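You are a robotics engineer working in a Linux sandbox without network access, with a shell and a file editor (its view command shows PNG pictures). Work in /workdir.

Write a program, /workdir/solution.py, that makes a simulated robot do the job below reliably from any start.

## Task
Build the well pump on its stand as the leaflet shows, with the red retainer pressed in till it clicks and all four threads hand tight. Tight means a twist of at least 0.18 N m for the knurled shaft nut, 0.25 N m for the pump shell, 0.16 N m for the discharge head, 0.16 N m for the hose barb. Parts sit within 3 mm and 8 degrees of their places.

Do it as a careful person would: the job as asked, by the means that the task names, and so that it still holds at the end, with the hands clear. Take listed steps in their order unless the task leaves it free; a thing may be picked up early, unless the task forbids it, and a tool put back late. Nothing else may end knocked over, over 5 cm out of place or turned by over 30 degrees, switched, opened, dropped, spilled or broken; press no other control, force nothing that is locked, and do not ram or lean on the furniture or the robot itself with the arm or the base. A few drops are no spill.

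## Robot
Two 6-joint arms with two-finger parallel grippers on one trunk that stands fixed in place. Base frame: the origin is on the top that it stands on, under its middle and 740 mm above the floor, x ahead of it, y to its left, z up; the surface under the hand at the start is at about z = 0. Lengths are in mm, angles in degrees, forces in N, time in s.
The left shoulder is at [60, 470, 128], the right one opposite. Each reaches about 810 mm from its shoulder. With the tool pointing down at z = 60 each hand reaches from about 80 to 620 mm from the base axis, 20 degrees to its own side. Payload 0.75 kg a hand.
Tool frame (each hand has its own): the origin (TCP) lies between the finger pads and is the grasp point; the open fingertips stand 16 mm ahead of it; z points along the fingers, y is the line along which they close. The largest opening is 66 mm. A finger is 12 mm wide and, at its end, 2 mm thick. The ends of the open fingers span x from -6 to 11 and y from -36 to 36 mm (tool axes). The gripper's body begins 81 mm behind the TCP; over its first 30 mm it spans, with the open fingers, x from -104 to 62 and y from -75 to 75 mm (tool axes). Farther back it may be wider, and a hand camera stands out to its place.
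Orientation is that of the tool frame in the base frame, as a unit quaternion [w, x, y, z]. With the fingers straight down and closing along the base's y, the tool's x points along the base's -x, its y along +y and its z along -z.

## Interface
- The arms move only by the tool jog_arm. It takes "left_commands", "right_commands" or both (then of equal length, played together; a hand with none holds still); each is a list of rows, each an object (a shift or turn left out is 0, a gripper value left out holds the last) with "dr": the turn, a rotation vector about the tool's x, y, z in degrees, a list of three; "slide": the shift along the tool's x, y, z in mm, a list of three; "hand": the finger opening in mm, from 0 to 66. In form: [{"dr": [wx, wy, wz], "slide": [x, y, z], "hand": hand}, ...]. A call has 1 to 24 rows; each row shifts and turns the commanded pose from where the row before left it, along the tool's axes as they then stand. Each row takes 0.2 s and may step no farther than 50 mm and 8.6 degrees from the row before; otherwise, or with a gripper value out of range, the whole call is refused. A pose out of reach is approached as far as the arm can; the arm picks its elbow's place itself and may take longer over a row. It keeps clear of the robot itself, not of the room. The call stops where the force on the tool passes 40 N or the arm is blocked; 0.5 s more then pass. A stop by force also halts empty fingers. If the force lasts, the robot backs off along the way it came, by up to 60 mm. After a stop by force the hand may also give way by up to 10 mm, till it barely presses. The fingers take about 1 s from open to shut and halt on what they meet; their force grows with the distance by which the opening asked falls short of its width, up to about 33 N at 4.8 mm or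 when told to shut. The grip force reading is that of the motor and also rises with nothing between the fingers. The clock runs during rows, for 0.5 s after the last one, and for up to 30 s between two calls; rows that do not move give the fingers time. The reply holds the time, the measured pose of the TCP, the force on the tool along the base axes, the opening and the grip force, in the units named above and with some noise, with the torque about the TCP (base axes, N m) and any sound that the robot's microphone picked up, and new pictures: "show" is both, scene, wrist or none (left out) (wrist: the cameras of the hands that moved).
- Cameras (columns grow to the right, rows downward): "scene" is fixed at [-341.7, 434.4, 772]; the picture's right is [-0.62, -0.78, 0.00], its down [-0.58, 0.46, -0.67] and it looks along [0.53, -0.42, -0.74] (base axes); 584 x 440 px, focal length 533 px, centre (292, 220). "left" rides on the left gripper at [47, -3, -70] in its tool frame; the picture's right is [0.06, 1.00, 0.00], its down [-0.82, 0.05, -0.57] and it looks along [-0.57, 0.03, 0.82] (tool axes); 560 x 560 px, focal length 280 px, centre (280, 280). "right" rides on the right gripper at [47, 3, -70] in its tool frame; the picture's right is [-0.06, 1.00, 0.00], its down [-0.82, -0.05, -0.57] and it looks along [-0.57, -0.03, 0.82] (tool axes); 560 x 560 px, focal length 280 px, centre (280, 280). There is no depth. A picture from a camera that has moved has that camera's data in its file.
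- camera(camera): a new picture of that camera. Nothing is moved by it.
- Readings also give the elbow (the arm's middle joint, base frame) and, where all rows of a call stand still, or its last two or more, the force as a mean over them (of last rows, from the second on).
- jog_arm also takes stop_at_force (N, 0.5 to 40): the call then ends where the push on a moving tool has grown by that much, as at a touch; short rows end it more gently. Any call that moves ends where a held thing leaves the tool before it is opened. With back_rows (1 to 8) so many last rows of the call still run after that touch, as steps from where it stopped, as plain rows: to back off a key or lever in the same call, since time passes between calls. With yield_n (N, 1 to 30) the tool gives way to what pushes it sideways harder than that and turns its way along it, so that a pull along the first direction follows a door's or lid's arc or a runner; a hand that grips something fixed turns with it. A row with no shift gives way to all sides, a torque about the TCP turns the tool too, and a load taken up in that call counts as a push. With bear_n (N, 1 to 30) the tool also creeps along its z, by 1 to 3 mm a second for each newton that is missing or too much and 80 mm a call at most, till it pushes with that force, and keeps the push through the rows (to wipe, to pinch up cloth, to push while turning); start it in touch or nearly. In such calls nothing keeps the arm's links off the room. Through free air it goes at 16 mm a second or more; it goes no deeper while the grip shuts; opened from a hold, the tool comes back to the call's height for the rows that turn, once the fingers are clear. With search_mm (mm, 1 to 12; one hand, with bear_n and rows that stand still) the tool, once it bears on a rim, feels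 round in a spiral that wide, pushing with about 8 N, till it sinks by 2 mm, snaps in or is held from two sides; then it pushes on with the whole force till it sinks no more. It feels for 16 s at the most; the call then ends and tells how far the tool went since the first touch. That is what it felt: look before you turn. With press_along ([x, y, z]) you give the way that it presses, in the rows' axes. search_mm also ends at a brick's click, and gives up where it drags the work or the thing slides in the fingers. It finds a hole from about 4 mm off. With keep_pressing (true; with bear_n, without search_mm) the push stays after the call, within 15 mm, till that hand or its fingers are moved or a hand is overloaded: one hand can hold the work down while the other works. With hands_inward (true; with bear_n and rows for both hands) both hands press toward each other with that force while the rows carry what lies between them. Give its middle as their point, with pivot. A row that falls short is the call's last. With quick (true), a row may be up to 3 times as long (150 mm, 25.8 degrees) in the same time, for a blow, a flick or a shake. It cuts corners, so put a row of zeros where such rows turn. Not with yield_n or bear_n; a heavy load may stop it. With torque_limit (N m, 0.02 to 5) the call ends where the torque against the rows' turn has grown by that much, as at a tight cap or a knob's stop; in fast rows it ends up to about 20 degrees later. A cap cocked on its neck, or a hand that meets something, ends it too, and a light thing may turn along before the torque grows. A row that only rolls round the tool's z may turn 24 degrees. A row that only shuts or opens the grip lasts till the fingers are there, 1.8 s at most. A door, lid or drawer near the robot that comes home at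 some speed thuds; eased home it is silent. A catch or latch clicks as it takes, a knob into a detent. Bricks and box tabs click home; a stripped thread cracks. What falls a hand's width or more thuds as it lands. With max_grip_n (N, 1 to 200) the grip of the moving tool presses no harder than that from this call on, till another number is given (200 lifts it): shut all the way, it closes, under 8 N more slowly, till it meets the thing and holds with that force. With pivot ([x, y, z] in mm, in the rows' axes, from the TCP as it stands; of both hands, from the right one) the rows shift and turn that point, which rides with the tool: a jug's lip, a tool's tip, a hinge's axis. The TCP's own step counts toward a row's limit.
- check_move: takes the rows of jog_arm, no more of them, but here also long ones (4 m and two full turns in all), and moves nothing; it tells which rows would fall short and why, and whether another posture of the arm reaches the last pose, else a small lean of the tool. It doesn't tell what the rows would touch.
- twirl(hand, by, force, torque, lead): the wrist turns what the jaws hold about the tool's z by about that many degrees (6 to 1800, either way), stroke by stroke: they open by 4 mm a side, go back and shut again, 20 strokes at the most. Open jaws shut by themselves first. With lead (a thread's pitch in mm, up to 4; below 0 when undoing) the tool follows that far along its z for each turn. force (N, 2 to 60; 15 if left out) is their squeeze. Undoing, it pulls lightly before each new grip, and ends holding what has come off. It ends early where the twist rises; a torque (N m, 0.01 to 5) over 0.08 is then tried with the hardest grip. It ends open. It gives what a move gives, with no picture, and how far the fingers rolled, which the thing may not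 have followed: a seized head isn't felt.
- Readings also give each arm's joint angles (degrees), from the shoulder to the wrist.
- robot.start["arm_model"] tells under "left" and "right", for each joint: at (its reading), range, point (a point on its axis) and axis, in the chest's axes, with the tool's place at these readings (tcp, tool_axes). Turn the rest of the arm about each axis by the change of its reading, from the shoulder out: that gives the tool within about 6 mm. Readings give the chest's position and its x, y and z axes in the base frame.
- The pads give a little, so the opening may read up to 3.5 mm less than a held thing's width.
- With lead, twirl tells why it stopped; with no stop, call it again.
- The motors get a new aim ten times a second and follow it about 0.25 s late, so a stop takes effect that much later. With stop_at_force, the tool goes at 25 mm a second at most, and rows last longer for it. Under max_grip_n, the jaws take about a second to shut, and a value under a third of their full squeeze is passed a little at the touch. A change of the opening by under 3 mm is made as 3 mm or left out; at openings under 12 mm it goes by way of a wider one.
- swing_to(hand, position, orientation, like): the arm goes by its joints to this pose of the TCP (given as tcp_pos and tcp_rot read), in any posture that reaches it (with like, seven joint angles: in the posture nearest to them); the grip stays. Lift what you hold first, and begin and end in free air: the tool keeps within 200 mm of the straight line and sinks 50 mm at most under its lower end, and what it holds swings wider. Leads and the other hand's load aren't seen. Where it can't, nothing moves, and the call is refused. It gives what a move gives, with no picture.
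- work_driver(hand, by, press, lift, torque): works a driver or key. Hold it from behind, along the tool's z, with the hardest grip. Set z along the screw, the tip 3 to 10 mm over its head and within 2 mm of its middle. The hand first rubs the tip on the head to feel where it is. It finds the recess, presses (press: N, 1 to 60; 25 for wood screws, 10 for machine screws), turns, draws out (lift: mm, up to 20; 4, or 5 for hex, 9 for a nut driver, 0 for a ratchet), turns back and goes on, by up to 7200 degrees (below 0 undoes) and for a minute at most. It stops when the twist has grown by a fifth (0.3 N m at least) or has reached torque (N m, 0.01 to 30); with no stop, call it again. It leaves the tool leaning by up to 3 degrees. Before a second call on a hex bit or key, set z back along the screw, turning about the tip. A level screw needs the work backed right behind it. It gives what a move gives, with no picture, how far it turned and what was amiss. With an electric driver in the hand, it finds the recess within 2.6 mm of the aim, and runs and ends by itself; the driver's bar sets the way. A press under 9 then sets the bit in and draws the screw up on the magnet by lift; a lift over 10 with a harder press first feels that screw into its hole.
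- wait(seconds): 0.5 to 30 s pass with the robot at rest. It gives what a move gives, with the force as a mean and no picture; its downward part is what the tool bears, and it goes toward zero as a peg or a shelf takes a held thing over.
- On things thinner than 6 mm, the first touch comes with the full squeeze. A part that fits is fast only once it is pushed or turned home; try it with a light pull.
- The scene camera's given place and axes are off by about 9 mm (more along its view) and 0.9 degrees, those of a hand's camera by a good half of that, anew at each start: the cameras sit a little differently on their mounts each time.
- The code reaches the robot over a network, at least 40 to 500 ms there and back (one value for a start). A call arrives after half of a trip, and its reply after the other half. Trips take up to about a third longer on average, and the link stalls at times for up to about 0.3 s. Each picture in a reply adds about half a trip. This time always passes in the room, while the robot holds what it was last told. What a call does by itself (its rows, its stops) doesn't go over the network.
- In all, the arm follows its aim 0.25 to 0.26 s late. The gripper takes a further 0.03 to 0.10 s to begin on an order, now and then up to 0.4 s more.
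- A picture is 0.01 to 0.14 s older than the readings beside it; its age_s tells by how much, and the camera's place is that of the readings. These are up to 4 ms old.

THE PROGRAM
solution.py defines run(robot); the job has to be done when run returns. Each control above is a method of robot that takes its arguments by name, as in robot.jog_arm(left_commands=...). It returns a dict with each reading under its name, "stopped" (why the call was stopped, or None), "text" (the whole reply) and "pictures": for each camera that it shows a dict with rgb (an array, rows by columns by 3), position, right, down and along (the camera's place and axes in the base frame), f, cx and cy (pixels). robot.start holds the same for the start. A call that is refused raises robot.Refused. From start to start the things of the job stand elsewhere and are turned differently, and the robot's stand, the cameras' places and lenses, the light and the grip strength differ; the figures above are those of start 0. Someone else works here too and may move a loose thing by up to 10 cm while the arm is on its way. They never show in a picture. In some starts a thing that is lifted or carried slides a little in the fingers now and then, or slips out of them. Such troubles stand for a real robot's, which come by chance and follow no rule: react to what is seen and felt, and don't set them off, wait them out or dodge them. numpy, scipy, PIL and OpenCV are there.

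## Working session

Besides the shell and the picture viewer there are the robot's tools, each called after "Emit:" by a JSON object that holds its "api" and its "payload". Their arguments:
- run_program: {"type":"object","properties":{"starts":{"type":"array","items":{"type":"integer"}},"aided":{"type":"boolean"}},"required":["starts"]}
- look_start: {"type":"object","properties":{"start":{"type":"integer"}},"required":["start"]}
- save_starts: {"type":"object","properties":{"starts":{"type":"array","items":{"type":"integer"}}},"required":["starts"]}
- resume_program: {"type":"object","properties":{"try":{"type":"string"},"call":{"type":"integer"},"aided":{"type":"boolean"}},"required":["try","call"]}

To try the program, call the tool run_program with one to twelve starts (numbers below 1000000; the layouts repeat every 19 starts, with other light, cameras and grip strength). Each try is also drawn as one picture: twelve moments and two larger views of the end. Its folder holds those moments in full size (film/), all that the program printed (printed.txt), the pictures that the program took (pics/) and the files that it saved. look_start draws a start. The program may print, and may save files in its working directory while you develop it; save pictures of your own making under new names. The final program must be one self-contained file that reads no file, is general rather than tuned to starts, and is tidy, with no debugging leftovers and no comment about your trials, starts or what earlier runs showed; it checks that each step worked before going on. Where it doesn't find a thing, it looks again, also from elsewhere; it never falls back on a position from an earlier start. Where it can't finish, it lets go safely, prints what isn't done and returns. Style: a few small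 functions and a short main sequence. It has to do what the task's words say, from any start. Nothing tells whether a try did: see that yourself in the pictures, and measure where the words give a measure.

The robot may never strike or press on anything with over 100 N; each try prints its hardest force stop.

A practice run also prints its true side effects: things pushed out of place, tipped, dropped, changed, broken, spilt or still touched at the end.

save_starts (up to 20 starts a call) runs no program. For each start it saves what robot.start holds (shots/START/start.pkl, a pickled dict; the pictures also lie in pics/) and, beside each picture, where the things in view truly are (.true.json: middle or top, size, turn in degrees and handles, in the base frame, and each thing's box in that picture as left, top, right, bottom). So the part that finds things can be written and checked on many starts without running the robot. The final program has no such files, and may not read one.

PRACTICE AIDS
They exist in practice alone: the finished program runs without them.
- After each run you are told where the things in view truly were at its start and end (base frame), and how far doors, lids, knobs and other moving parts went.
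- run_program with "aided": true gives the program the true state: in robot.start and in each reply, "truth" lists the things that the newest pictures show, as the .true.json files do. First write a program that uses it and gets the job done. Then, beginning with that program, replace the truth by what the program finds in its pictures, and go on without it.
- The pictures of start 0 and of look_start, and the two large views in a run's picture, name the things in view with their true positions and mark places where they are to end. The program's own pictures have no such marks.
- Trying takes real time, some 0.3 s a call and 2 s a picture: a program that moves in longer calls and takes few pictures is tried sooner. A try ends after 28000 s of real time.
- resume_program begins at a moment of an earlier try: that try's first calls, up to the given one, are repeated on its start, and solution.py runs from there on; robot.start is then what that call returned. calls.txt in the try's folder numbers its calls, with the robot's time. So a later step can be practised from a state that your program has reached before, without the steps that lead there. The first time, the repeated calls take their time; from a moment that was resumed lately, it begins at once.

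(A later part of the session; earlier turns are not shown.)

```bash
cd /workdir; ls; wc -l src/*.py
```

```text
ax2.py
axis.py
ba.py
bak
base0.py
build.py
cal.py
cmds.py
ctx.sh
dev0.py
dump.py
dv.py
e1.py
e2.py
e3.py
e4.py
e5.py
e6.py
ed.py
ep.py
fit.py
fitshape.py
fr.py
fr2.py
g2.py
g3.py
g4.py
geo.py
hs.sh
jt.py
jt2.py
jt3.py
jt4.py
jt5.py
kin.py
lib.py
lm.py
lm2.py
lt.py
mont.py
ov.py
pics
py
rc.py
rel.py
relstat.py
runs
seat.py
sfm.py
sh.py
sh2.py
sh3.py
shots
slides.py
solution.py
src
st.py
start0
t1.py
t2.py
t3.py
t4.py
t5.py
t6.py
tmp
tomo.py
tr.py
tr2.py
tw.py
tw2.py
   85 src/a_head.py
  230 src/b_arm.py
  192 src/c_view.py
   91 src/d_calib.py
  101 src/e_parts.py
  167 src/f_find.py
   89 src/g_plan.py
  220 src/h_bench.py
  208 src/i_hand.py
  289 src/j_build.py
   68 src/z_dev.py
 1740 total
```

```bash
cd /workdir; ls runs 2>/dev/null | tail -5; ls -d */ ; free -m; df -h /workdir | tail -1
```

```text
046_start64
046_start66
046_start68
046_start69
046_start75
bak/
pics/
runs/
shots/
src/
start0/
tmp/
               total        used        free      shared  buff/cache   available
Mem:            3984         315        3739          13         107        3669
Swap:              0           0           0
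/dev/vda        252G   17G   65G  21% /
```

```bash
cd /workdir; for s in 66 68 69 75; do echo == $s; ls -la runs/046_start$s; cat runs/046_start$s/printed.txt | tail -5; tail -3 runs/046_start$s/calls.txt; done
```

```text
== 66
total 148
drwxr-xr-x   4 agent agent  4096 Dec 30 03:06 .
drwxr-xr-x 113 agent agent  4096 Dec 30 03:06 ..
drwxr-xr-x   2 agent agent 36864 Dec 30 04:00 .link
drwxr-xr-x   2 agent agent 12288 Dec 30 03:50 pics
-rw-r--r--   1 agent agent    87 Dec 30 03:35 printed.txt
-rw-r--r--   1 agent agent 85010 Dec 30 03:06 solution.py
Trying again: the impeller is not where it was
The shaft nut took a twist of 0.44 N m.
== 68
total 148
drwxr-xr-x   4 agent agent  4096 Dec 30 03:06 .
drwxr-xr-x 113 agent agent  4096 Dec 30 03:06 ..
drwxr-xr-x   2 agent agent 36864 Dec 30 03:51 .link
drwxr-xr-x   2 agent agent 12288 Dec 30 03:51 pics
-rw-r--r--   1 agent agent   354 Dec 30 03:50 printed.txt
-rw-r--r--   1 agent agent 85010 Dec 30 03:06 solution.py
The shaft nut took a twist of 0.06 N m.
The shaft nut took a twist of 0.07 N m.
The shaft nut took a twist of 0.04 N m.
The shaft nut took a twist of 0.08 N m.
Trying again: the shaft nut does not get tight
== 69
total 148
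drwxr-xr-x   4 agent agent  4096 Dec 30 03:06 .
drwxr-xr-x 113 agent agent  4096 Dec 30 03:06 ..
drwxr-xr-x   2 agent agent 36864 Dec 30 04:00 .link
drwxr-xr-x   2 agent agent 12288 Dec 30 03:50 pics
-rw-r--r--   1 agent agent   134 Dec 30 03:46 printed.txt
-rw-r--r--   1 agent agent 85010 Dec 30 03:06 solution.py
Trying again: the impeller sits badly in the fingers
The shaft nut took a twist of 0.56 N m.
The pump shell took a twist of 0.75 N m.
== 75
total 180
drwxr-xr-x   4 agent agent  4096 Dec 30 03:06 .
drwxr-xr-x 113 agent agent  4096 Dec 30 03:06 ..
drwxr-xr-x   2 agent agent 69632 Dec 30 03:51 .link
drwxr-xr-x   2 agent agent 12288 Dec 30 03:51 pics
-rw-r--r--   1 agent agent   235 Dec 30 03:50 printed.txt
-rw-r--r--   1 agent agent 85010 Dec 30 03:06 solution.py
Trying again: the impeller is not home
Trying again: the shaft nut cannot be gripped as it has to be
The shaft nut took a twist of 0.54 N m.
The pump shell took a twist of 0.58 N m.
Trying again: the discharge head is not where it wastail: cannot open 'runs/046_start66/calls.txt' for reading: No such file or directory
tail: cannot open 'runs/046_start68/calls.txt' for reading: No such file or directory
tail: cannot open 'runs/046_start69/calls.txt' for reading: No such file or directory
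tail: cannot open 'runs/046_start75/calls.txt' for reading: No such file or directory
```

```bash
cd /workdir; cat src/a_head.py src/b_arm.py
```

```text
"""Builds the well pump on its stand.

Each arm first calibrates itself from its own pictures. Every part is then found and measured by fitting its
outline to the hand camera's pictures, picked, measured again in the fingers, and brought onto the pump's axis.
Lengths are in mm, angles in degrees; a pose is a 4 x 4 matrix in the base frame.
"""
from collections import Counter
from contextlib import suppress
from functools import cache

import cv2
import numpy as np
from scipy.spatial.transform import Rotation

X, Y, Z = np.eye(3)
CHANCE = np.random.default_rng(0)


class Trouble(Exception):
    """A step did not work."""


# ---------------------------------------------------------------- poses

def turn(vector):
    """The pose that turns by a rotation vector."""
    T = np.eye(4)
    T[:3, :3] = cv2.Rodrigues(np.radians(np.asarray(vector, float)))[0]
    return T


def shift(vector):
    T = np.eye(4)
    T[:3, 3] = vector
    return T


def pose(position, axes):
    T = shift(position)
    T[:3, :3] = Rotation.from_matrix(axes).as_matrix()
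    return T


def inverse(T):
    return np.linalg.inv(T)


def apply(T, points):
    return np.asarray(points, float) @ T[:3, :3].T + T[:3, 3]


def turn_of(T):
    return Rotation.from_matrix(T[:3, :3]).as_rotvec(degrees=True)


def gap(A, B):
    """The shift and the turn, along the base axes, that lead from pose A to pose B."""
    return np.r_[B[:3, 3] - A[:3, 3], turn_of(B @ inverse(A))]


def nudged(T, step):
    """T shifted and turned about its own origin, along the base axes."""
    return shift(T[:3, 3] + step[:3]) @ turn(step[3:]) @ shift(-T[:3, 3]) @ T


def tool(position, yaw, pitch=0.0):
    """The tool pointing down, its camera facing the way of yaw, the fingers swung that way by pitch."""
    return shift(position) @ turn(Z * yaw) @ turn(Y * (180 - pitch))


def wrap(angle, period=360.0):
    return (angle + period / 2) % period - period / 2


def length(vector):
    return np.linalg.norm(vector, axis=-1)


def tilt_of(T):
    return np.degrees(np.arccos(np.clip(T[2, 2], -1, 1)))


def yaw_of(vector):
    return np.degrees(np.arctan2(vector[1], vector[0]))


# ---------------------------------------------------------------- arms

STIFFNESS = np.array([1.15, 3.3, 3.4, 1.15, 1.75, 0.3])   # N m per degree
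PADS = np.array([3, 0, 11.0])   # where the fingers hold a thing, tool frame
FULL_OPEN = 66.0
BERTH = 175.0    # the robot may refuse to bring a hand nearer than this to the foot of its arm
STILL = {'slide': [0, 0, 0]}


def row_for(move):
    return {'slide': move[:3, 3].tolist(), 'dr': turn_of(move).tolist()}


class Arm:
    """One arm. Its true joint angles are the read ones plus offsets that calibrate() finds."""

    def __init__(self, robot, side):
        self.robot, self.side = robot, side
        self.sign = 1 if side == 'left' else -1
        model = robot.start['arm_model'][side]
        points = np.array(model['point'] + [model['tcp']]) + robot.start['chest position'][2] * Z
        self.shoulder, self.foot = points[1], points[1] * (1, 1, 0)
        self.links = length(np.diff(points[[1, 3, 5, 7]], axis=0))
        self.offsets, self.mount_error = np.zeros(6), np.eye(4)
        self.lag, self.push = np.zeros((2, 6))  # the command's lead for friction and for pressing
        self.load = None    # the part in the fingers, its pose in the tool frame
        self.stand, self.table, self.spots = np.eye(4), None, []    # the stand, the table's colour and its even spots
        self.heard = ''
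        self.read(robot.start)
        self.command = self.angles - self.sag(self.angles)

    def chain(self, angles):
        """The poses of the elbow, the wrist and the tool."""
        upper, fore, hand = (shift(Z * link) for link in self.links)
        elbow = shift(self.shoulder) @ turn(Z * angles[0]) @ turn(Y * angles[1]) @ upper
        wrist = elbow @ turn(Y * angles[2]) @ fore
        return elbow, wrist, wrist @ turn(Z * angles[3]) @ turn(Y * angles[4]) @ turn(Z * angles[5]) @ hand

    def forward(self, angles):
        return self.chain(angles)[2]

    def solve(self, T):
        """The joint angles for a tool pose, elbow up; beyond reach the arm is stretched."""
        upper, fore, hand = self.links
        wrist = T[:3, 3] - hand * T[:3, 2] - self.shoulder
        span = np.clip(length(wrist), abs(upper - fore) + 0.01, upper + fore - 0.01)
        bend = np.arccos((span ** 2 - upper ** 2 - fore ** 2) / (2 * upper * fore))
        lean = np.arctan2(length(wrist[:2]), wrist[2]) - np.arctan2(fore * np.sin(bend), upper + fore * np.cos(bend))
        arm = np.r_[yaw_of(wrist), np.degrees([lean, bend])]
        R = (turn(Z * arm[0]) @ turn(Y * (arm[1] + arm[2]))).T @ T
        return np.r_[arm, yaw_of(R[:, 2]), tilt_of(R), yaw_of([-R[2, 0], R[2, 1]])]

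    @staticmethod
    def sag(angles):
        """How far the shoulder and the elbow give way under the arm's weight."""
        upper, fore = np.sin(np.radians([angles[1], angles[1] + angles[2]]))
        return np.array([0, 0.75 * upper + 0.55 * fore, 0.65 * fore, 0, 0, 0])

    def stiction(self, angles):
        """How far each joint trails its command; the shoulder the more, the more it bears."""
        return np.array([0.25, 0.15 + 0.55 * abs(self.sag(angles)[1]), 0.46, 0.16, 0.16, 0.3])

    def read(self, reply):
        w, x, y, z = reply[self.side + '_tcp_rot']
        read = pose(reply[self.side + '_tcp_pos'], Rotation.from_quat([x, y, z, w]).as_matrix())
        self.angles = self.solve(read)
        self.width = reply[self.side + '_width']
        self.reply = reply

    @property
    def posture(self):
        return self.angles + self.offsets

    @property
    def pose(self):
        return self.forward(self.posture)

    def give(self, angles):
        """For each newton that the fingers press down with: how far each joint gives way, and how far they do."""
        heights = [apply(self.forward(angles + step), PADS)[2] for step in np.vstack([np.zeros(6), 0.1 * np.eye(6)])]
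        drop = (heights[0] - np.array(heights[1:])) / 0.1
        joints = np.degrees(drop) / 1000 / STIFFNESS
        return joints, joints @ drop

    def rows(self, path, force=0.0):
        """The rows for a path of true joint angles, each joint led ahead by what it trails and gives way."""
        rows, last = [], self.posture
        for angles in path:
            moving = abs(angles - last) > 0.04
            self.lag = np.where(moving, self.stiction(angles) * np.sign(angles - last), self.lag)
            last = np.where(moving, angles, last)
            aim = np.where(moving, angles - self.offsets - self.sag(angles) + self.lag, self.command - self.push)
            self.push = force * self.give(angles)[0] if force else np.zeros(6)
            rows += self.rows_to(aim + self.push)
        return rows

    def rows_to(self, command):
        """The row that leads the command to these angles, or several where one would be too long."""
        move = inverse(self.forward(self.command)) @ self.forward(command)
        if length(move[:3, 3]) > 49 or length(turn_of(move)) > 8.4:
            return self.rows_to((self.command + command) / 2) + self.rows_to(command)
        self.command = command
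        return [row_for(move)]

    def reaches(self, T):
        """Whether the robot will go to this pose and a little beyond: it keeps a wide berth round its own body."""
        angles = self.solve(shift(0.05 * (self.foot - T[:3, 3]) - 5 * Z) @ T)
        poses = [self.forward(each) for each in np.linspace(self.command, angles - self.offsets - self.sag(angles), 13)]
        rows = [row_for(inverse(a) @ b) for a, b in zip(poses, poses[1:])]
        try:
            return 'last pose' not in self.robot.check_move(**{self.side + '_commands': rows})['text']
        except self.robot.Refused:
            return False

    def forget_command(self):
        self.command, self.lag, self.push = self.angles, np.zeros(6), np.zeros(6)

    def learn_command(self, joints=True):
        """Takes it that nothing but their friction and weight keeps these joints from their command."""
        self.command = np.where(joints, self.angles - self.sag(self.angles) + self.lag, self.command)
        self.push = np.zeros(6)

    def jog(self, rows, look=False, **options):
        """Plays rows. Returns False if they were cut short."""
        for first in range(0, len(rows), 24):
            show = 'wrist' if look and first + 24 >= len(rows) else 'none'
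            try:
                reply = self.robot.jog_arm(**{self.side + '_commands': rows[first:first + 24]}, show=show, **options)
            except self.robot.Refused as refusal:
                self.forget_command()
                raise Trouble('a move was refused (%s)' % refusal) from refusal
            self.read(reply)
            self.heard += str(reply.get('heard') or '')
            if reply.get('heard'): dbg('SOUND', reply['heard'])  #DBG
            if reply['stopped'] or 'out of reach' in reply['text']:
                dbg('CUT', self.side, [l for l in reply['text'].split('\n') if 'stopped' in l or 'reach' in l])  #DBG
                self.forget_command()
                if self.load and 'left the tool' in (reply['stopped'] or ''):
                    raise Trouble('the %s slipped out of the fingers' % self.load.kind.name)
                return False
        return True

    def line(self, *poses, step=30.0):
        """Joint angles along straight lines through the poses."""
        path = []
        for start, end in zip((self.pose,) + poses, poses):
            way = gap(start, end)
            count = int(np.ceil(max(length(way[:3]) / step, length(way[3:]) / 6, 0.01)))
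            path += [self.solve(nudged(start, way * (k + 1) / count)) for k in range(count)]
        return path

    def sweep(self, end, start=None, fine=1):
        """Joint angles on the direct way to other joint angles."""
        start = self.posture if start is None else start
        probes = [self.forward(angles) for angles in np.linspace(start, end, 9)]
        steps = np.array([gap(a, b) for a, b in zip(probes, probes[1:])])
        count = int(np.ceil(8 * fine * max(length(steps[:, :3]).max() / 38, length(steps[:, 3:]).max() / 7, 0.01)))
        return list(np.linspace(start, end, count + 1)[1:])

    def follow(self, path, hand=None, look=False):
        """Moves through free air, and learns from where the joints come to rest how far they are off their command."""
        before, rows = self.angles, self.rows(path) + [STILL] * (1 + look)
        if hand is not None:
            rows[0] = dict(rows[0], hand=float(hand))
        if not self.jog(rows, look):
            raise Trouble('the %s arm was held up' % self.side)
        moved = self.angles - before
        self.learn_command((moved * np.sign(self.lag) > 0.15) | (abs(moved) > 2))

    def go(self, *poses, step=30.0, **options):
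        self.follow(self.line(*poses, step=step), **options)

    def feel(self, T, force=0.0, step=3.0, **options):
        """Moves slowly to a pose while the fingers may touch something, or press down on it with a force."""
        return self.jog(self.rows(self.line(T, step=step), force) + [STILL] * 2, **options)

    def trim(self, T, point=(0, 0, 0), tolerance=(1, 1, 4), tries=4):
        """Brings a point of the tool to where it is at T. Small steps are left to the wrist, which sticks least."""
        def miss(angles):
            there = self.forward(angles)
            return np.r_[(apply(T, point) - apply(there, point)) / tolerance, gap(there, T)[3:] * 0.3]

        for _ in range(tries):
            angles = self.posture
            dbg('trim', miss(angles)[:3] * tolerance, gap(self.pose, T)[3:])  #DBG
            if length(miss(angles)[:3]) < 1:
                return
            J = np.array([miss(angles) - miss(angles + d) for d in np.eye(6)[3:]]).T
            angles[3:] += np.linalg.lstsq(J, miss(angles), rcond=None)[0]
            self.follow([angles if length(miss(angles)) < 0.8 else self.solve(T)])

    def settle(self, force=0.0):
        """Lets the arm rest where it is, pressing down with this force and no more."""
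        self.lag, self.push = np.zeros(6), force * self.give(self.angles)[0]
        steps = np.linspace(self.command, self.angles - self.sag(self.angles) + self.push, 4)[1:]
        self.jog([row for command in steps for row in self.rows_to(command)] + [STILL])

    def roll(self, angle, sink=0.0, **options):
        """Turns the last joint alone, while the tool goes ahead by sink. Returns False if that was cut short."""
        count = int(abs(angle) / 23.5) + 1
        self.command = self.solve(self.forward(self.command) @ shift(Z * sink) @ turn(Z * angle))
        return self.jog([{'dr': [0, 0, angle / count], 'slide': [0, 0, sink / count]}] * count + [STILL] * 2, **options)

    def grip(self, opening, force=200):
        self.jog([{'hand': float(opening)}, STILL], max_grip_n=force)

    @property
    def pressure(self):
        """The force with which the tool presses down."""
        return self.reply[self.side + '_contact_force'][2]

    @property
    def twist(self):
        """The torque with which the tool turns clockwise, seen from above."""
        return self.reply[self.side + '_ft_torque'][2]

    @property
    def clicked(self):
        """Whether a catch was heard to take, and not to come out again."""
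        return max(self.heard.rfind('snap'), self.heard.rfind('click')) > self.heard.rfind('pop')

    def shot(self):
        """The joint angles, the opening and the hand camera's picture of this moment."""
        if self.side not in self.reply.get('pictures', {}):
            self.reply = dict(self.reply, pictures=self.robot.camera(camera=self.side)['pictures'])
        return self.angles, self.width, self.reply['pictures'][self.side]

    def look(self):
        return View(self, *self.shot())
```

```bash
cd /workdir; cat src/c_view.py src/d_calib.py src/e_parts.py
```

```text
# ---------------------------------------------------------------- seeing

FAINT = 0.03    # the change of log colour per pixel at an edge that just counts


def camera_of(picture):
    return pose(picture['position'], np.array([picture['right'], picture['down'], picture['along']]).T)


def finger_corners(width, side):
    """The corners of one finger in the tool frame."""
    return np.array([[3 + along * (5 + 0.3 * back), side * (width / 2 + 0.08 * back + out * 0.2 * back), 15.5 - back]
                     for back in (0, 72) for along in (-1, 1) for out in (0, 1)])


class View:
    """A hand camera's picture with the camera's true pose."""

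    def __init__(self, arm, angles, width, picture):
        self.tool = arm.forward(angles + arm.offsets)
        self.camera = self.tool @ arm.mount_error @ inverse(arm.forward(angles)) @ camera_of(picture)
        self.eye, self.f = self.camera[:3, 3], picture['f']
        self.centre = np.array([picture['cx'], picture['cy']]) - 0.5
        self.rgb = picture['rgb']  #DBG
        smooth = cv2.GaussianBlur(picture['rgb'].astype(np.float32), (0, 0), 0.7)
        red, green, blue = np.log(smooth + 40).transpose(2, 0, 1)
        self.colour = np.dstack([(red + green + blue) / 3, 2 * (red - green), 2 * (green - blue)])
        right, down = (cv2.Sobel(self.colour, -1, *order, ksize=1, scale=0.5) for order in ((1, 0), (0, 1)))
        doubled = np.dstack([(right ** 2 - down ** 2).sum(2), 2 * (right * down).sum(2)])
        strength = np.sqrt(length(doubled))[..., None] + 1e-6
        self.edges = doubled / strength     # as long as the edge is strong, at twice the angle of its normal
        self.soft_edges = cv2.GaussianBlur(self.edges / (strength + FAINT), (0, 0), 1.2)
        self.clear = np.pad(np.ones(np.subtract(red.shape, 8), np.float32), 4)
        for side in (-1, 1):
            self.cover(apply(self.tool, finger_corners(width, side)))

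    def cover(self, points):
        """Leaves out what lies behind a thing with these corners."""
        hull = cv2.convexHull(self.project(points).round().astype(np.int32))
        cv2.fillConvexPoly(self.clear, hull, 0)
        cv2.polylines(self.clear, [hull], True, 0, 7)

    def project(self, points):
        local = (points - self.eye) @ self.camera[:3, :3]
        return local[..., :2] / np.maximum(local[..., 2:], 1) * self.f + self.centre


def sample(image, pixels, kind=cv2.INTER_LINEAR):
    flat = np.clip(pixels, -9, 9999).astype(np.float32).reshape(-1, pixels.shape[-2], 2)
    return cv2.remap(image, flat, None, kind).reshape(pixels.shape[:-1] + image.shape[2:])


def edge_across(edges, normals):
    """How strongly the picture changes along the normals, and not across them."""
    x, y = normals[..., 0], normals[..., 1]
    return edges[..., 0] * (x * x - y * y) + edges[..., 1] * (2 * x * y)


def circle(radius, height, count):
    angles = np.arange(count) * 2 * np.pi / count
    return np.c_[radius * np.cos(angles), radius * np.sin(angles), np.full(count, height)]


def segments(starts, ends, count):
    """Points on straight edges, each with its edge's direction."""
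    ways = np.asarray(ends, float) - starts
    shares = (np.arange(count) + 1)[:, None, None] / (count + 1)
    return np.c_[(starts + shares * ways).reshape(-1, 3), np.tile(ways / length(ways)[:, None], (count, 1))]


def polygon(corners, count):
    return segments(corners, np.roll(corners, -1, axis=0), count)


class Wire:
    """A shape of nothing but edges."""

    def __init__(self, marks):
        self.marks = marks

    def outline(self, eye):
        return self.marks[:, :3], self.marks[:, 3:]


class Shape:
    """A solid of revolution about z, from closed profiles of (radius, height), with straight edges if it has any.

    Cores hide what lies behind them, but show no edges of their own.
    """

    def __init__(self, profiles, edges=np.zeros((0, 6)), cores=()):
        self.profiles = [np.array(profile, float) for profile in profiles]
        corners = np.vstack(self.profiles)
        self.radius, self.height = corners.max(0)
        self.solid = np.zeros((int(4 * self.height) + 160, 4 * 52), np.uint8)    # its half section, 4 cells to the mm
        for profile in self.profiles + [np.array(core) for core in cores]:
            cv2.fillPoly(self.solid, [(4 * profile + (0, 4)).round().astype(np.int32)], 1)
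        levels = np.linspace(corners[:, 1].min() + 0.5, self.height - 0.5, int(self.height / 7) + 3)
        radii = [self.solid[int(4 * z) + 4].nonzero()[0].max(initial=0) / 4 for z in levels]
        self.hull = np.vstack([circle(r, z, 14) for r, z in zip(radii, levels)])
        self.solid = cv2.erode(self.solid, np.ones((3, 3), np.uint8))
        rings = np.vstack([circle(r, z, int(14 + 1.6 * r)) for r, z in np.unique(corners, axis=0) if r > 0])
        self.marks = np.vstack([np.c_[rings, np.cross(Z, rings) / length(rings[:, :2])[:, None]], edges])
        self.walls = np.array([(a[0], z) for profile in self.profiles for a, b in zip(profile, profile[1:])
                               if a[0] == b[0] > 0 and b[1] > a[1] for z in np.arange(a[1] + 1.5, b[1] - 1, 2)])

    def outline(self, eye):
        """The points of the edges and the contour that an eye at this place sees, with their directions."""
        radius, height = self.walls.T
        half = np.arccos(np.minimum(radius / (length(eye[:2]) + 1e-9), 1))
        contour = [np.c_[radius * np.cos(a), radius * np.sin(a), height, np.tile(Z, (len(a), 1))][half > 0.1]
                   for a in (np.arctan2(eye[1], eye[0]) + half, np.arctan2(eye[1], eye[0]) - half)]
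        marks = np.vstack([self.marks] + contour)
        sight = (eye - marks[:, :3]) / length(eye - marks[:, :3])[:, None]
        probes = marks[:, None, :3] + sight[:, None] * np.geomspace(1, 2 * self.radius + self.height, 100)[:, None]
        hidden = sample(self.solid, 4 * np.stack([length(probes[..., :2]), probes[..., 2] + 1], -1)).any(1)
        return marks[~hidden, :3], marks[~hidden, 3:]


def sightings(shape, T, views):
    """For each view that shows the shape at T: its edge points from T's origin, and their normals in the picture."""
    for view in views:
        points, directions = shape.outline(apply(inverse(T), view.eye))
        points, directions = points @ T[:3, :3].T, directions @ T[:3, :3].T
        pixels = view.project(points + T[:3, 3])
        along = view.project(points + T[:3, 3] + 0.1 * directions) - pixels
        seen = sample(view.clear, pixels[None])[0] > 0.9
        if seen.sum() > 12:
            yield view, points[seen], (along[:, ::-1] * (1, -1) / (length(along)[:, None] + 1e-9))[seen]


def own_axes(T):
    return np.kron(np.eye(2), T[:3, :3])


def search(shape, T, views, spread, rounds=5, count=400):
    """The pose, within spread of T along and about its own axes, at which the shape's edges fit the pictures best."""
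    for stage in range(rounds):
        seen = list(sightings(shape, T, views))
        if not seen:
            break
        middle = np.vstack([points for _, points, _ in seen]).mean(0)
        steps = (CHANCE.uniform(-1, 1, (count // (1 + stage), 6)) * spread * 0.55 ** stage) @ own_axes(T).T
        steps[0] = 0
        turns = Rotation.from_rotvec(steps[:, 3:], degrees=True).as_matrix()
        steps[:, :3] += middle - turns @ middle
        score = 0
        for view, points, normals in seen:
            some = slice(0, None, 1 + len(points) // 90)
            pixels = view.project(points[some] @ turns.transpose(0, 2, 1) + (T[:3, 3] + steps[:, :3])[:, None])
            score += edge_across(sample(view.soft_edges, pixels), normals[some]).sum(1) * some.step
        T = nudged(T, steps[score.argmax()])
    return T


def refine(shape, T, views, spread):
    """Draws the shape's edges onto the nearest ones of the pictures; spread tells how far T may be off.

    Returns the pose and the share of the edges that were found.
    """
    start, support = T, 0.0
    for reach in (3.0, 2.0, 1.5, 1.2, 1.0):
        offsets = np.linspace(-2, 2, 21) * reach
        normal = own_axes(start) * np.maximum(spread, 1e-3) ** -2.0 @ own_axes(start).T
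        pull, found = -normal @ gap(start, T), []
        for view, points, normals in sightings(shape, T, views):
            pixels = view.project(points + T[:3, 3])
            probes = pixels[:, None] + offsets[:, None] * normals[:, None]
            edge = edge_across(sample(view.edges, probes, cv2.INTER_CUBIC), normals[:, None])
            peaks = np.pad((edge[:, 1:-1] >= edge[:, :-2]) & (edge[:, 1:-1] > edge[:, 2:]), ((0, 0), (1, 1)))
            rank = peaks * np.tanh(edge / FAINT) / (1 + (offsets / reach) ** 2) ** 2
            best = np.clip(rank.argmax(1), 1, 19)
            low, top, high = (edge[np.arange(len(best)), best + k] for k in (-1, 0, 1))
            miss = offsets[best] + 0.1 * reach * np.clip((high - low) / np.maximum(2 * top - low - high, 1e-6), -1, 1)
            weight = np.maximum(rank.max(1), 0) / (2 * reach) ** 2
            moves = np.concatenate([np.broadcast_to(np.eye(3)[:, None], (3, len(points), 3)),
                                    np.cross(np.eye(3)[:, None], points) * np.pi / 180])
            J = ((view.project(points + T[:3, 3] + 0.01 * moves) - pixels) * normals).sum(-1).T * 100
            normal, pull = normal + J.T @ (J * weight[:, None]), pull + J.T @ (weight * miss)
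            found.append(rank.max(1))
        if found:
            T, support = nudged(T, np.linalg.solve(normal, pull)), np.concatenate(found).mean()
    return T, support


def measure(shape, T, views, play, lean):
    """Fits a round shape that is most likely close to T, but may be off by as much as play and lean."""
    close = refine(shape, search(shape, T, views, [3, 3, 3, 0, 0, 0]), views, [1.5, 1.5, 1, 2, 2, 0])
    wide = search(shape, T, views, [play, play, play, lean, lean, 0], rounds=6, count=4000)
    wide = refine(shape, wide, views, [2, 2, 2, 4, 4, 0])
    return wide if wide[1] > close[1] + 0.04 else close

# ---------------------------------------------------------------- calibration

def feature_matches(pictures):
    """Points seen twice: the two pictures' numbers and the two lines of sight in the camera's axes."""
    sift = cv2.SIFT_create(1500, contrastThreshold=0.02, enable_precise_upscale=True)
    found, matches = [], []
    for i, picture in enumerate(pictures):
        points, looks = sift.detectAndCompute(cv2.cvtColor(picture['rgb'], cv2.COLOR_RGB2GRAY), None)
        pixels = np.array([p.pt for p in points]) + 0.5 - (picture['cx'], picture['cy'])
        rays = np.c_[pixels / picture['f'], np.ones(len(points))]
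        for j, (other_rays, other_looks) in enumerate(found):
            for best, second in cv2.BFMatcher().knnMatch(looks, other_looks, k=2):
                a, b = rays[best.queryIdx], other_rays[best.trainIdx]
                if best.distance < 0.7 * second.distance and length(a - b) > 0.015:
                    matches.append([i, j, *a, *b])
        found.append((rays, looks))
    matches = np.array(matches)
    return matches[:, 0].astype(int), matches[:, 1].astype(int), matches[:, 2:5], matches[:, 5:]


def fingertip_edges(side):
    """The end of an open finger, and the two edges that run back from it."""
    c = finger_corners(FULL_OPEN, side)
    return segments(c[[0, 0, 2]], [c[2], 0.6 * c[0] + 0.4 * c[4], 0.8 * c[2] + 0.1 * (c[6] + c[7])], 15)


def camera_shift(arm, shots):
    """How far the camera sits from its given place, by where it sees the open fingers."""
    angles, width, picture = shots[0]
    backdrop = np.percentile([shot[2]['rgb'] for shot in shots], 75, axis=0)
    view = View(arm, angles, width, dict(picture, rgb=backdrop))
    view.clear[:] = 1
    fingers = Wire(np.vstack([fingertip_edges(side) for side in (-1, 1)]))
    T = search(fingers, view.tool, [view], [20, 20, 20, 0, 0, 0], rounds=6, count=20000)
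    T, _ = refine(fingers, T, [view], [5, 5, 5, 0, 0, 0])
    dbg('fingers', _)  #DBG
    return (inverse(T) @ view.tool @ arm.mount_error)[:3, 3]


def calibrate(arm, shots, matches):
    """Finds the joint offsets and the camera's mount under which matched lines of sight meet. Tells whether they do."""
    first, second, rays_a, rays_b = matches
    mounts = [inverse(arm.forward(angles)) @ camera_of(picture) for angles, _, picture in shots]

    def misses(values):
        error = nudged(np.eye(4), values[6:])
        cameras = np.array([arm.forward(angles + values[:6]) @ error @ mount
                            for (angles, _, _), mount in zip(shots, mounts)])
        a = np.einsum('nij,nj->ni', cameras[first, :3, :3], rays_a)
        b = np.einsum('nij,nj->ni', cameras[second, :3, :3], rays_b)
        base = cameras[first, :3, 3] - cameras[second, :3, 3]
        line_a = np.einsum('nji,nj->ni', cameras[first, :3, :2], np.cross(base, b))
        line_b = np.einsum('nji,nj->ni', cameras[second, :3, :2], np.cross(base, a))
        return shots[0][2]['f'] * (np.cross(base, b) * a).sum(1) / np.hypot(length(line_a), length(line_b) + 1e-6)

    likely = np.r_[np.zeros(6), camera_shift(arm, shots), np.zeros(3)]
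    spread = np.array([0.01, 0.4, 0.4, 2, 2, 2, 0.3, 0.3, 0.3, 0.5, 0.5, 0.5])
    pairs = first * len(shots) + second
    share = np.minimum(1, 40 / np.bincount(pairs)[pairs])
    values = likely.copy()
    for scale in np.geomspace(12, 0.7, 25):
        miss = misses(values)
        J = np.array([(misses(values + d) - miss) * 1e3 for d in np.eye(12) * 1e-3]).T
        weight = share / (2 * scale * (1 + (miss / scale) ** 2)) ** 2
        normal = J.T @ (J * weight[:, None]) + np.diag(spread ** -2.0)
        values -= np.linalg.solve(normal, J.T @ (weight * miss) + (values - likely) / spread ** 2)
    arm.offsets, arm.mount_error = values[:6], nudged(np.eye(4), values[6:])
    dbg('calib', arm.side, values, len(miss), (abs(miss) < 1).sum(), np.median(abs(miss)[abs(miss) < 2]))  #DBG
    return (abs(miss) < 1).sum() > 150


def find_heading(arm, shots):
    """Finds the offset of the first joint, which only the trunk's foot can tell. Returns False if that is not seen."""
    views = best_views([View(arm, *shot) for shot in shots], 40 * Z)
    T = search(TRUNK, np.eye(4), views, [25, 3, 2, 0, 0, 0], count=1500)
    T, support = refine(TRUNK, T, views, [2, 2, 2, 0, 0, 0])
    dbg('trunk', T[:3, 3], support)  #DBG
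    arm.offsets[0] += yaw_of(-arm.shoulder) - yaw_of(T[:3, 3] - arm.shoulder)
    return support > 0.3


def triangulated(views, matches):
    """The places of the matched points."""
    first, second, *rays = matches
    cameras = np.array([view.camera for view in views])
    a, b = (np.einsum('nij,nj->ni', cameras[k, :3, :3], ray / length(ray)[:, None]) for k, ray in zip(matches, rays))
    base, across = cameras[second, :3, 3] - cameras[first, :3, 3], np.cross(a, b)
    depth = (np.cross(base, b) * across).sum(1) / length(across) ** 2
    met = (abs((base * across).sum(1)) < 1.5 * length(across)) & (length(across) > 0.1) & (depth > 0)
    return (cameras[first, :3, 3] + depth[:, None] * a)[met]


# ---------------------------------------------------------------- the parts and the leaflet

def tube(bore, radius, top, foot=0):
    return [(bore, foot), (radius, foot), (radius, top), (bore, top)]


def hexagon(flats, height):
    return circle(flats / 3 ** 0.5, height, 6)


class Kind:
    """A kind of part: its shape, how it looks from above, and where it is gripped.

    side: the side on which it is laid out. top: a ring on its upper side (inner radius, outer radius, height).
    colour: that ring's, against the table's. waist: the diameter and the height at which the fingers take it.
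    belly: the same for when it has fallen over.
    """

    def __init__(self, name, side, profiles, top, colour, waist, belly=None):
        self.name, self.side, self.shape = name, side, Shape(profiles)
        self.top, self.colour, self.waist, self.belly = top, colour, waist, belly or waist


SCREEN = Kind('inlet screen', 'right', [tube(25.5, 28, 26)],
              top=(24, 29, 26), colour=(0.25, -0.22, -0.35), waist=(56, 18))
IMPELLER = Kind('impeller', 'left', [[(6.2, 0), (20.1, 0), (20.1, 8.1), (12.9, 8.1), (12.9, 2), (9.5, 2), (9.5, 20),
                                      (6.2, 20)]],
                top=(12, 20, 8), colour=(0.3, -0.2, -0.23), waist=(19, 15.5), belly=(40, 4))
DIFFUSER = Kind('diffuser', 'left', [[(21.8, 0), (24.5, 0), (24.5, 20.1), (21.4, 20.1), (21.4, 22.6), (10, 22.6),
                                      (10, 18), (21.8, 18)]],
                top=(8, 24, 22), colour=(-0.43, -0.24, -0.41), waist=(49, 10))
SLEEVE = Kind('bearing sleeve', 'left', [[(4.3, 0), (9.4, 0), (9.4, 12), (5.1, 12), (4.3, 11.2)]],
              top=(0, 9, 12), colour=(-0.5, -0.22, -0.39), waist=(19, 8))
NUT = Kind('shaft nut', 'left', [[(4.1, 0), (14.1, 0), (14.1, 12), (4.9, 12), (4.1, 11.2)]],
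           top=(4, 14, 12), colour=(0.1, 0.0, 0.5), waist=(27, 7))
SHELL = Kind('pump shell', 'right', [tube(25.5, 28, 156)],
             top=(24, 29, 156), colour=(0.35, -0.27, -0.39), waist=(56, 130), belly=(56, 85))
HEAD = Kind('discharge head', 'right', [[(9, 0), (25, 0), (25, 10.6), (28.2, 10.6), (28.2, 27.6), (26, 30.4),
                                         (20, 30.4), (20, 41.5), (15.8, 41.5), (15.8, 22.5), (9, 22.5)]],
            top=(9, 28, 30), colour=(-0.25, -0.52, -0.85), waist=(56, 20))
POPPET = Kind('valve poppet', 'right', [[(0, 0), (6.8, 0), (6.8, 9.9), (14, 9.9), (14, 12.8), (6, 12.8), (6, 41.6),
                                         (0, 41.6)]],
              top=(0, 14, 13), colour=(0.3, -0.23, -0.33), waist=(12, 36))
RETAINER = Kind('retainer', 'right', [[(8, 0), (14.3, 0), (15.8, 2), (15.8, 6), (18.5, 6), (18.5, 14), (6.5, 14),
                                       (6.5, 2)]],
                top=(6, 18, 14), colour=(0.0, 0.85, -0.3), waist=(37, 12))
BARB = Kind('hose barb', 'right', [[(20, 0), (25.3, 0), (25.3, 24), (23.4, 26.2), (11.4, 26.2), (11.4, 58), (8.7, 58),
                                    (8.7, 22), (20, 22)]],
            top=(9, 25, 26), colour=(-0.2, 0.16, 0.58), waist=(50, 14))
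STAND = Kind('stand', None, [[(0, 10), (28.5, 10), (28.5, 18), (24.5, 18), (24.5, 57), (21.7, 57), (21.7, 60), (0, 60)],
                             tube(0, 4, 186, 158)],
             top=(30, 62, 10), colour=(-0.17, -0.8, -0.44), waist=None)
PLAINEST_FIRST = [HEAD, RETAINER, BARB, POPPET, SHELL, SCREEN, DIFFUSER, IMPELLER, NUT, SLEEVE]
TUBES = [SCREEN, SLEEVE, NUT, SHELL]    # alike at both ends
PLATE = np.array([[60, 60, 10], [-60, 60, 10], [-60, -60, 10], [60, -60, 10]])
TRUNK = Shape([[(0, 0), (50.3, 0), (50.3, 46.5), (46, 51.5), (0, 51.5)]], cores=[tube(0, 38, 51.5, 40)])


class Step:
    """A step of the leaflet. Heights are those of the part's foot over the table.

    seat: where it ends. rest: where it is let go, if that is higher. drop: how much higher still it may be let go.
    gates: where it meets something that it has little play on. tight: below this it takes a firm push.
    thread: the pitch of its thread and the twist that makes it tight.
    """

    def __init__(self, kind, seat, gates, rest=None, drop=0, tight=0, thread=None):
        self.kind, self.seat, self.gates, self.drop, self.tight, self.thread = kind, seat, gates, drop, tight, thread
        self.rest = rest or seat
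        self.symmetry = 60 if kind is IMPELLER else 10    # the steps in which it may be turned about the axis


LEAFLET = [
    Step(SCREEN, 18, [186, 57], drop=25),
    *(step for rise in range(0, 100, 20) for step in (Step(IMPELLER, 60 + rise, [184, 156], tight=153),
                                                      Step(DIFFUSER, 57 + rise, [168, 62 + rise]))),
    Step(SLEEVE, 160, [186]),
    Step(NUT, 172, [186], rest=179, thread=(1.25, 0.18)),
    Step(SHELL, 44, [157], rest=50, thread=(2, 0.25)),
    Step(HEAD, 190, [200], rest=196, thread=(2, 0.16)),
    Step(POPPET, 204, [223], rest=207),
    Step(RETAINER, 226, [244], rest=228.5),
    Step(BARB, 220, [240], rest=226, thread=(2, 0.16))]


class Part:
    def __init__(self, kind, pose, waist=None):
        self.kind, self.pose = kind, pose
        self.waist = waist or (kind.waist if tilt_of(pose) < 45 else kind.belly)

    def hull(self):
        return apply(self.pose, self.kind.shape.hull)


def pump_shape(steps):
    """The stand with these steps done. Its x axis points at the label and at a corner of the shaft."""
    profiles = [profile + (0, step.seat) for step in steps for profile in step.kind.shape.profiles]
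    edges = np.vstack([polygon(PLATE, 40), segments(hexagon(11.8, 60), hexagon(11.8, 153), 25)])
    return Shape(STAND.shape.profiles + profiles, edges, cores=[tube(0, 5.9, 158, 58)])
```

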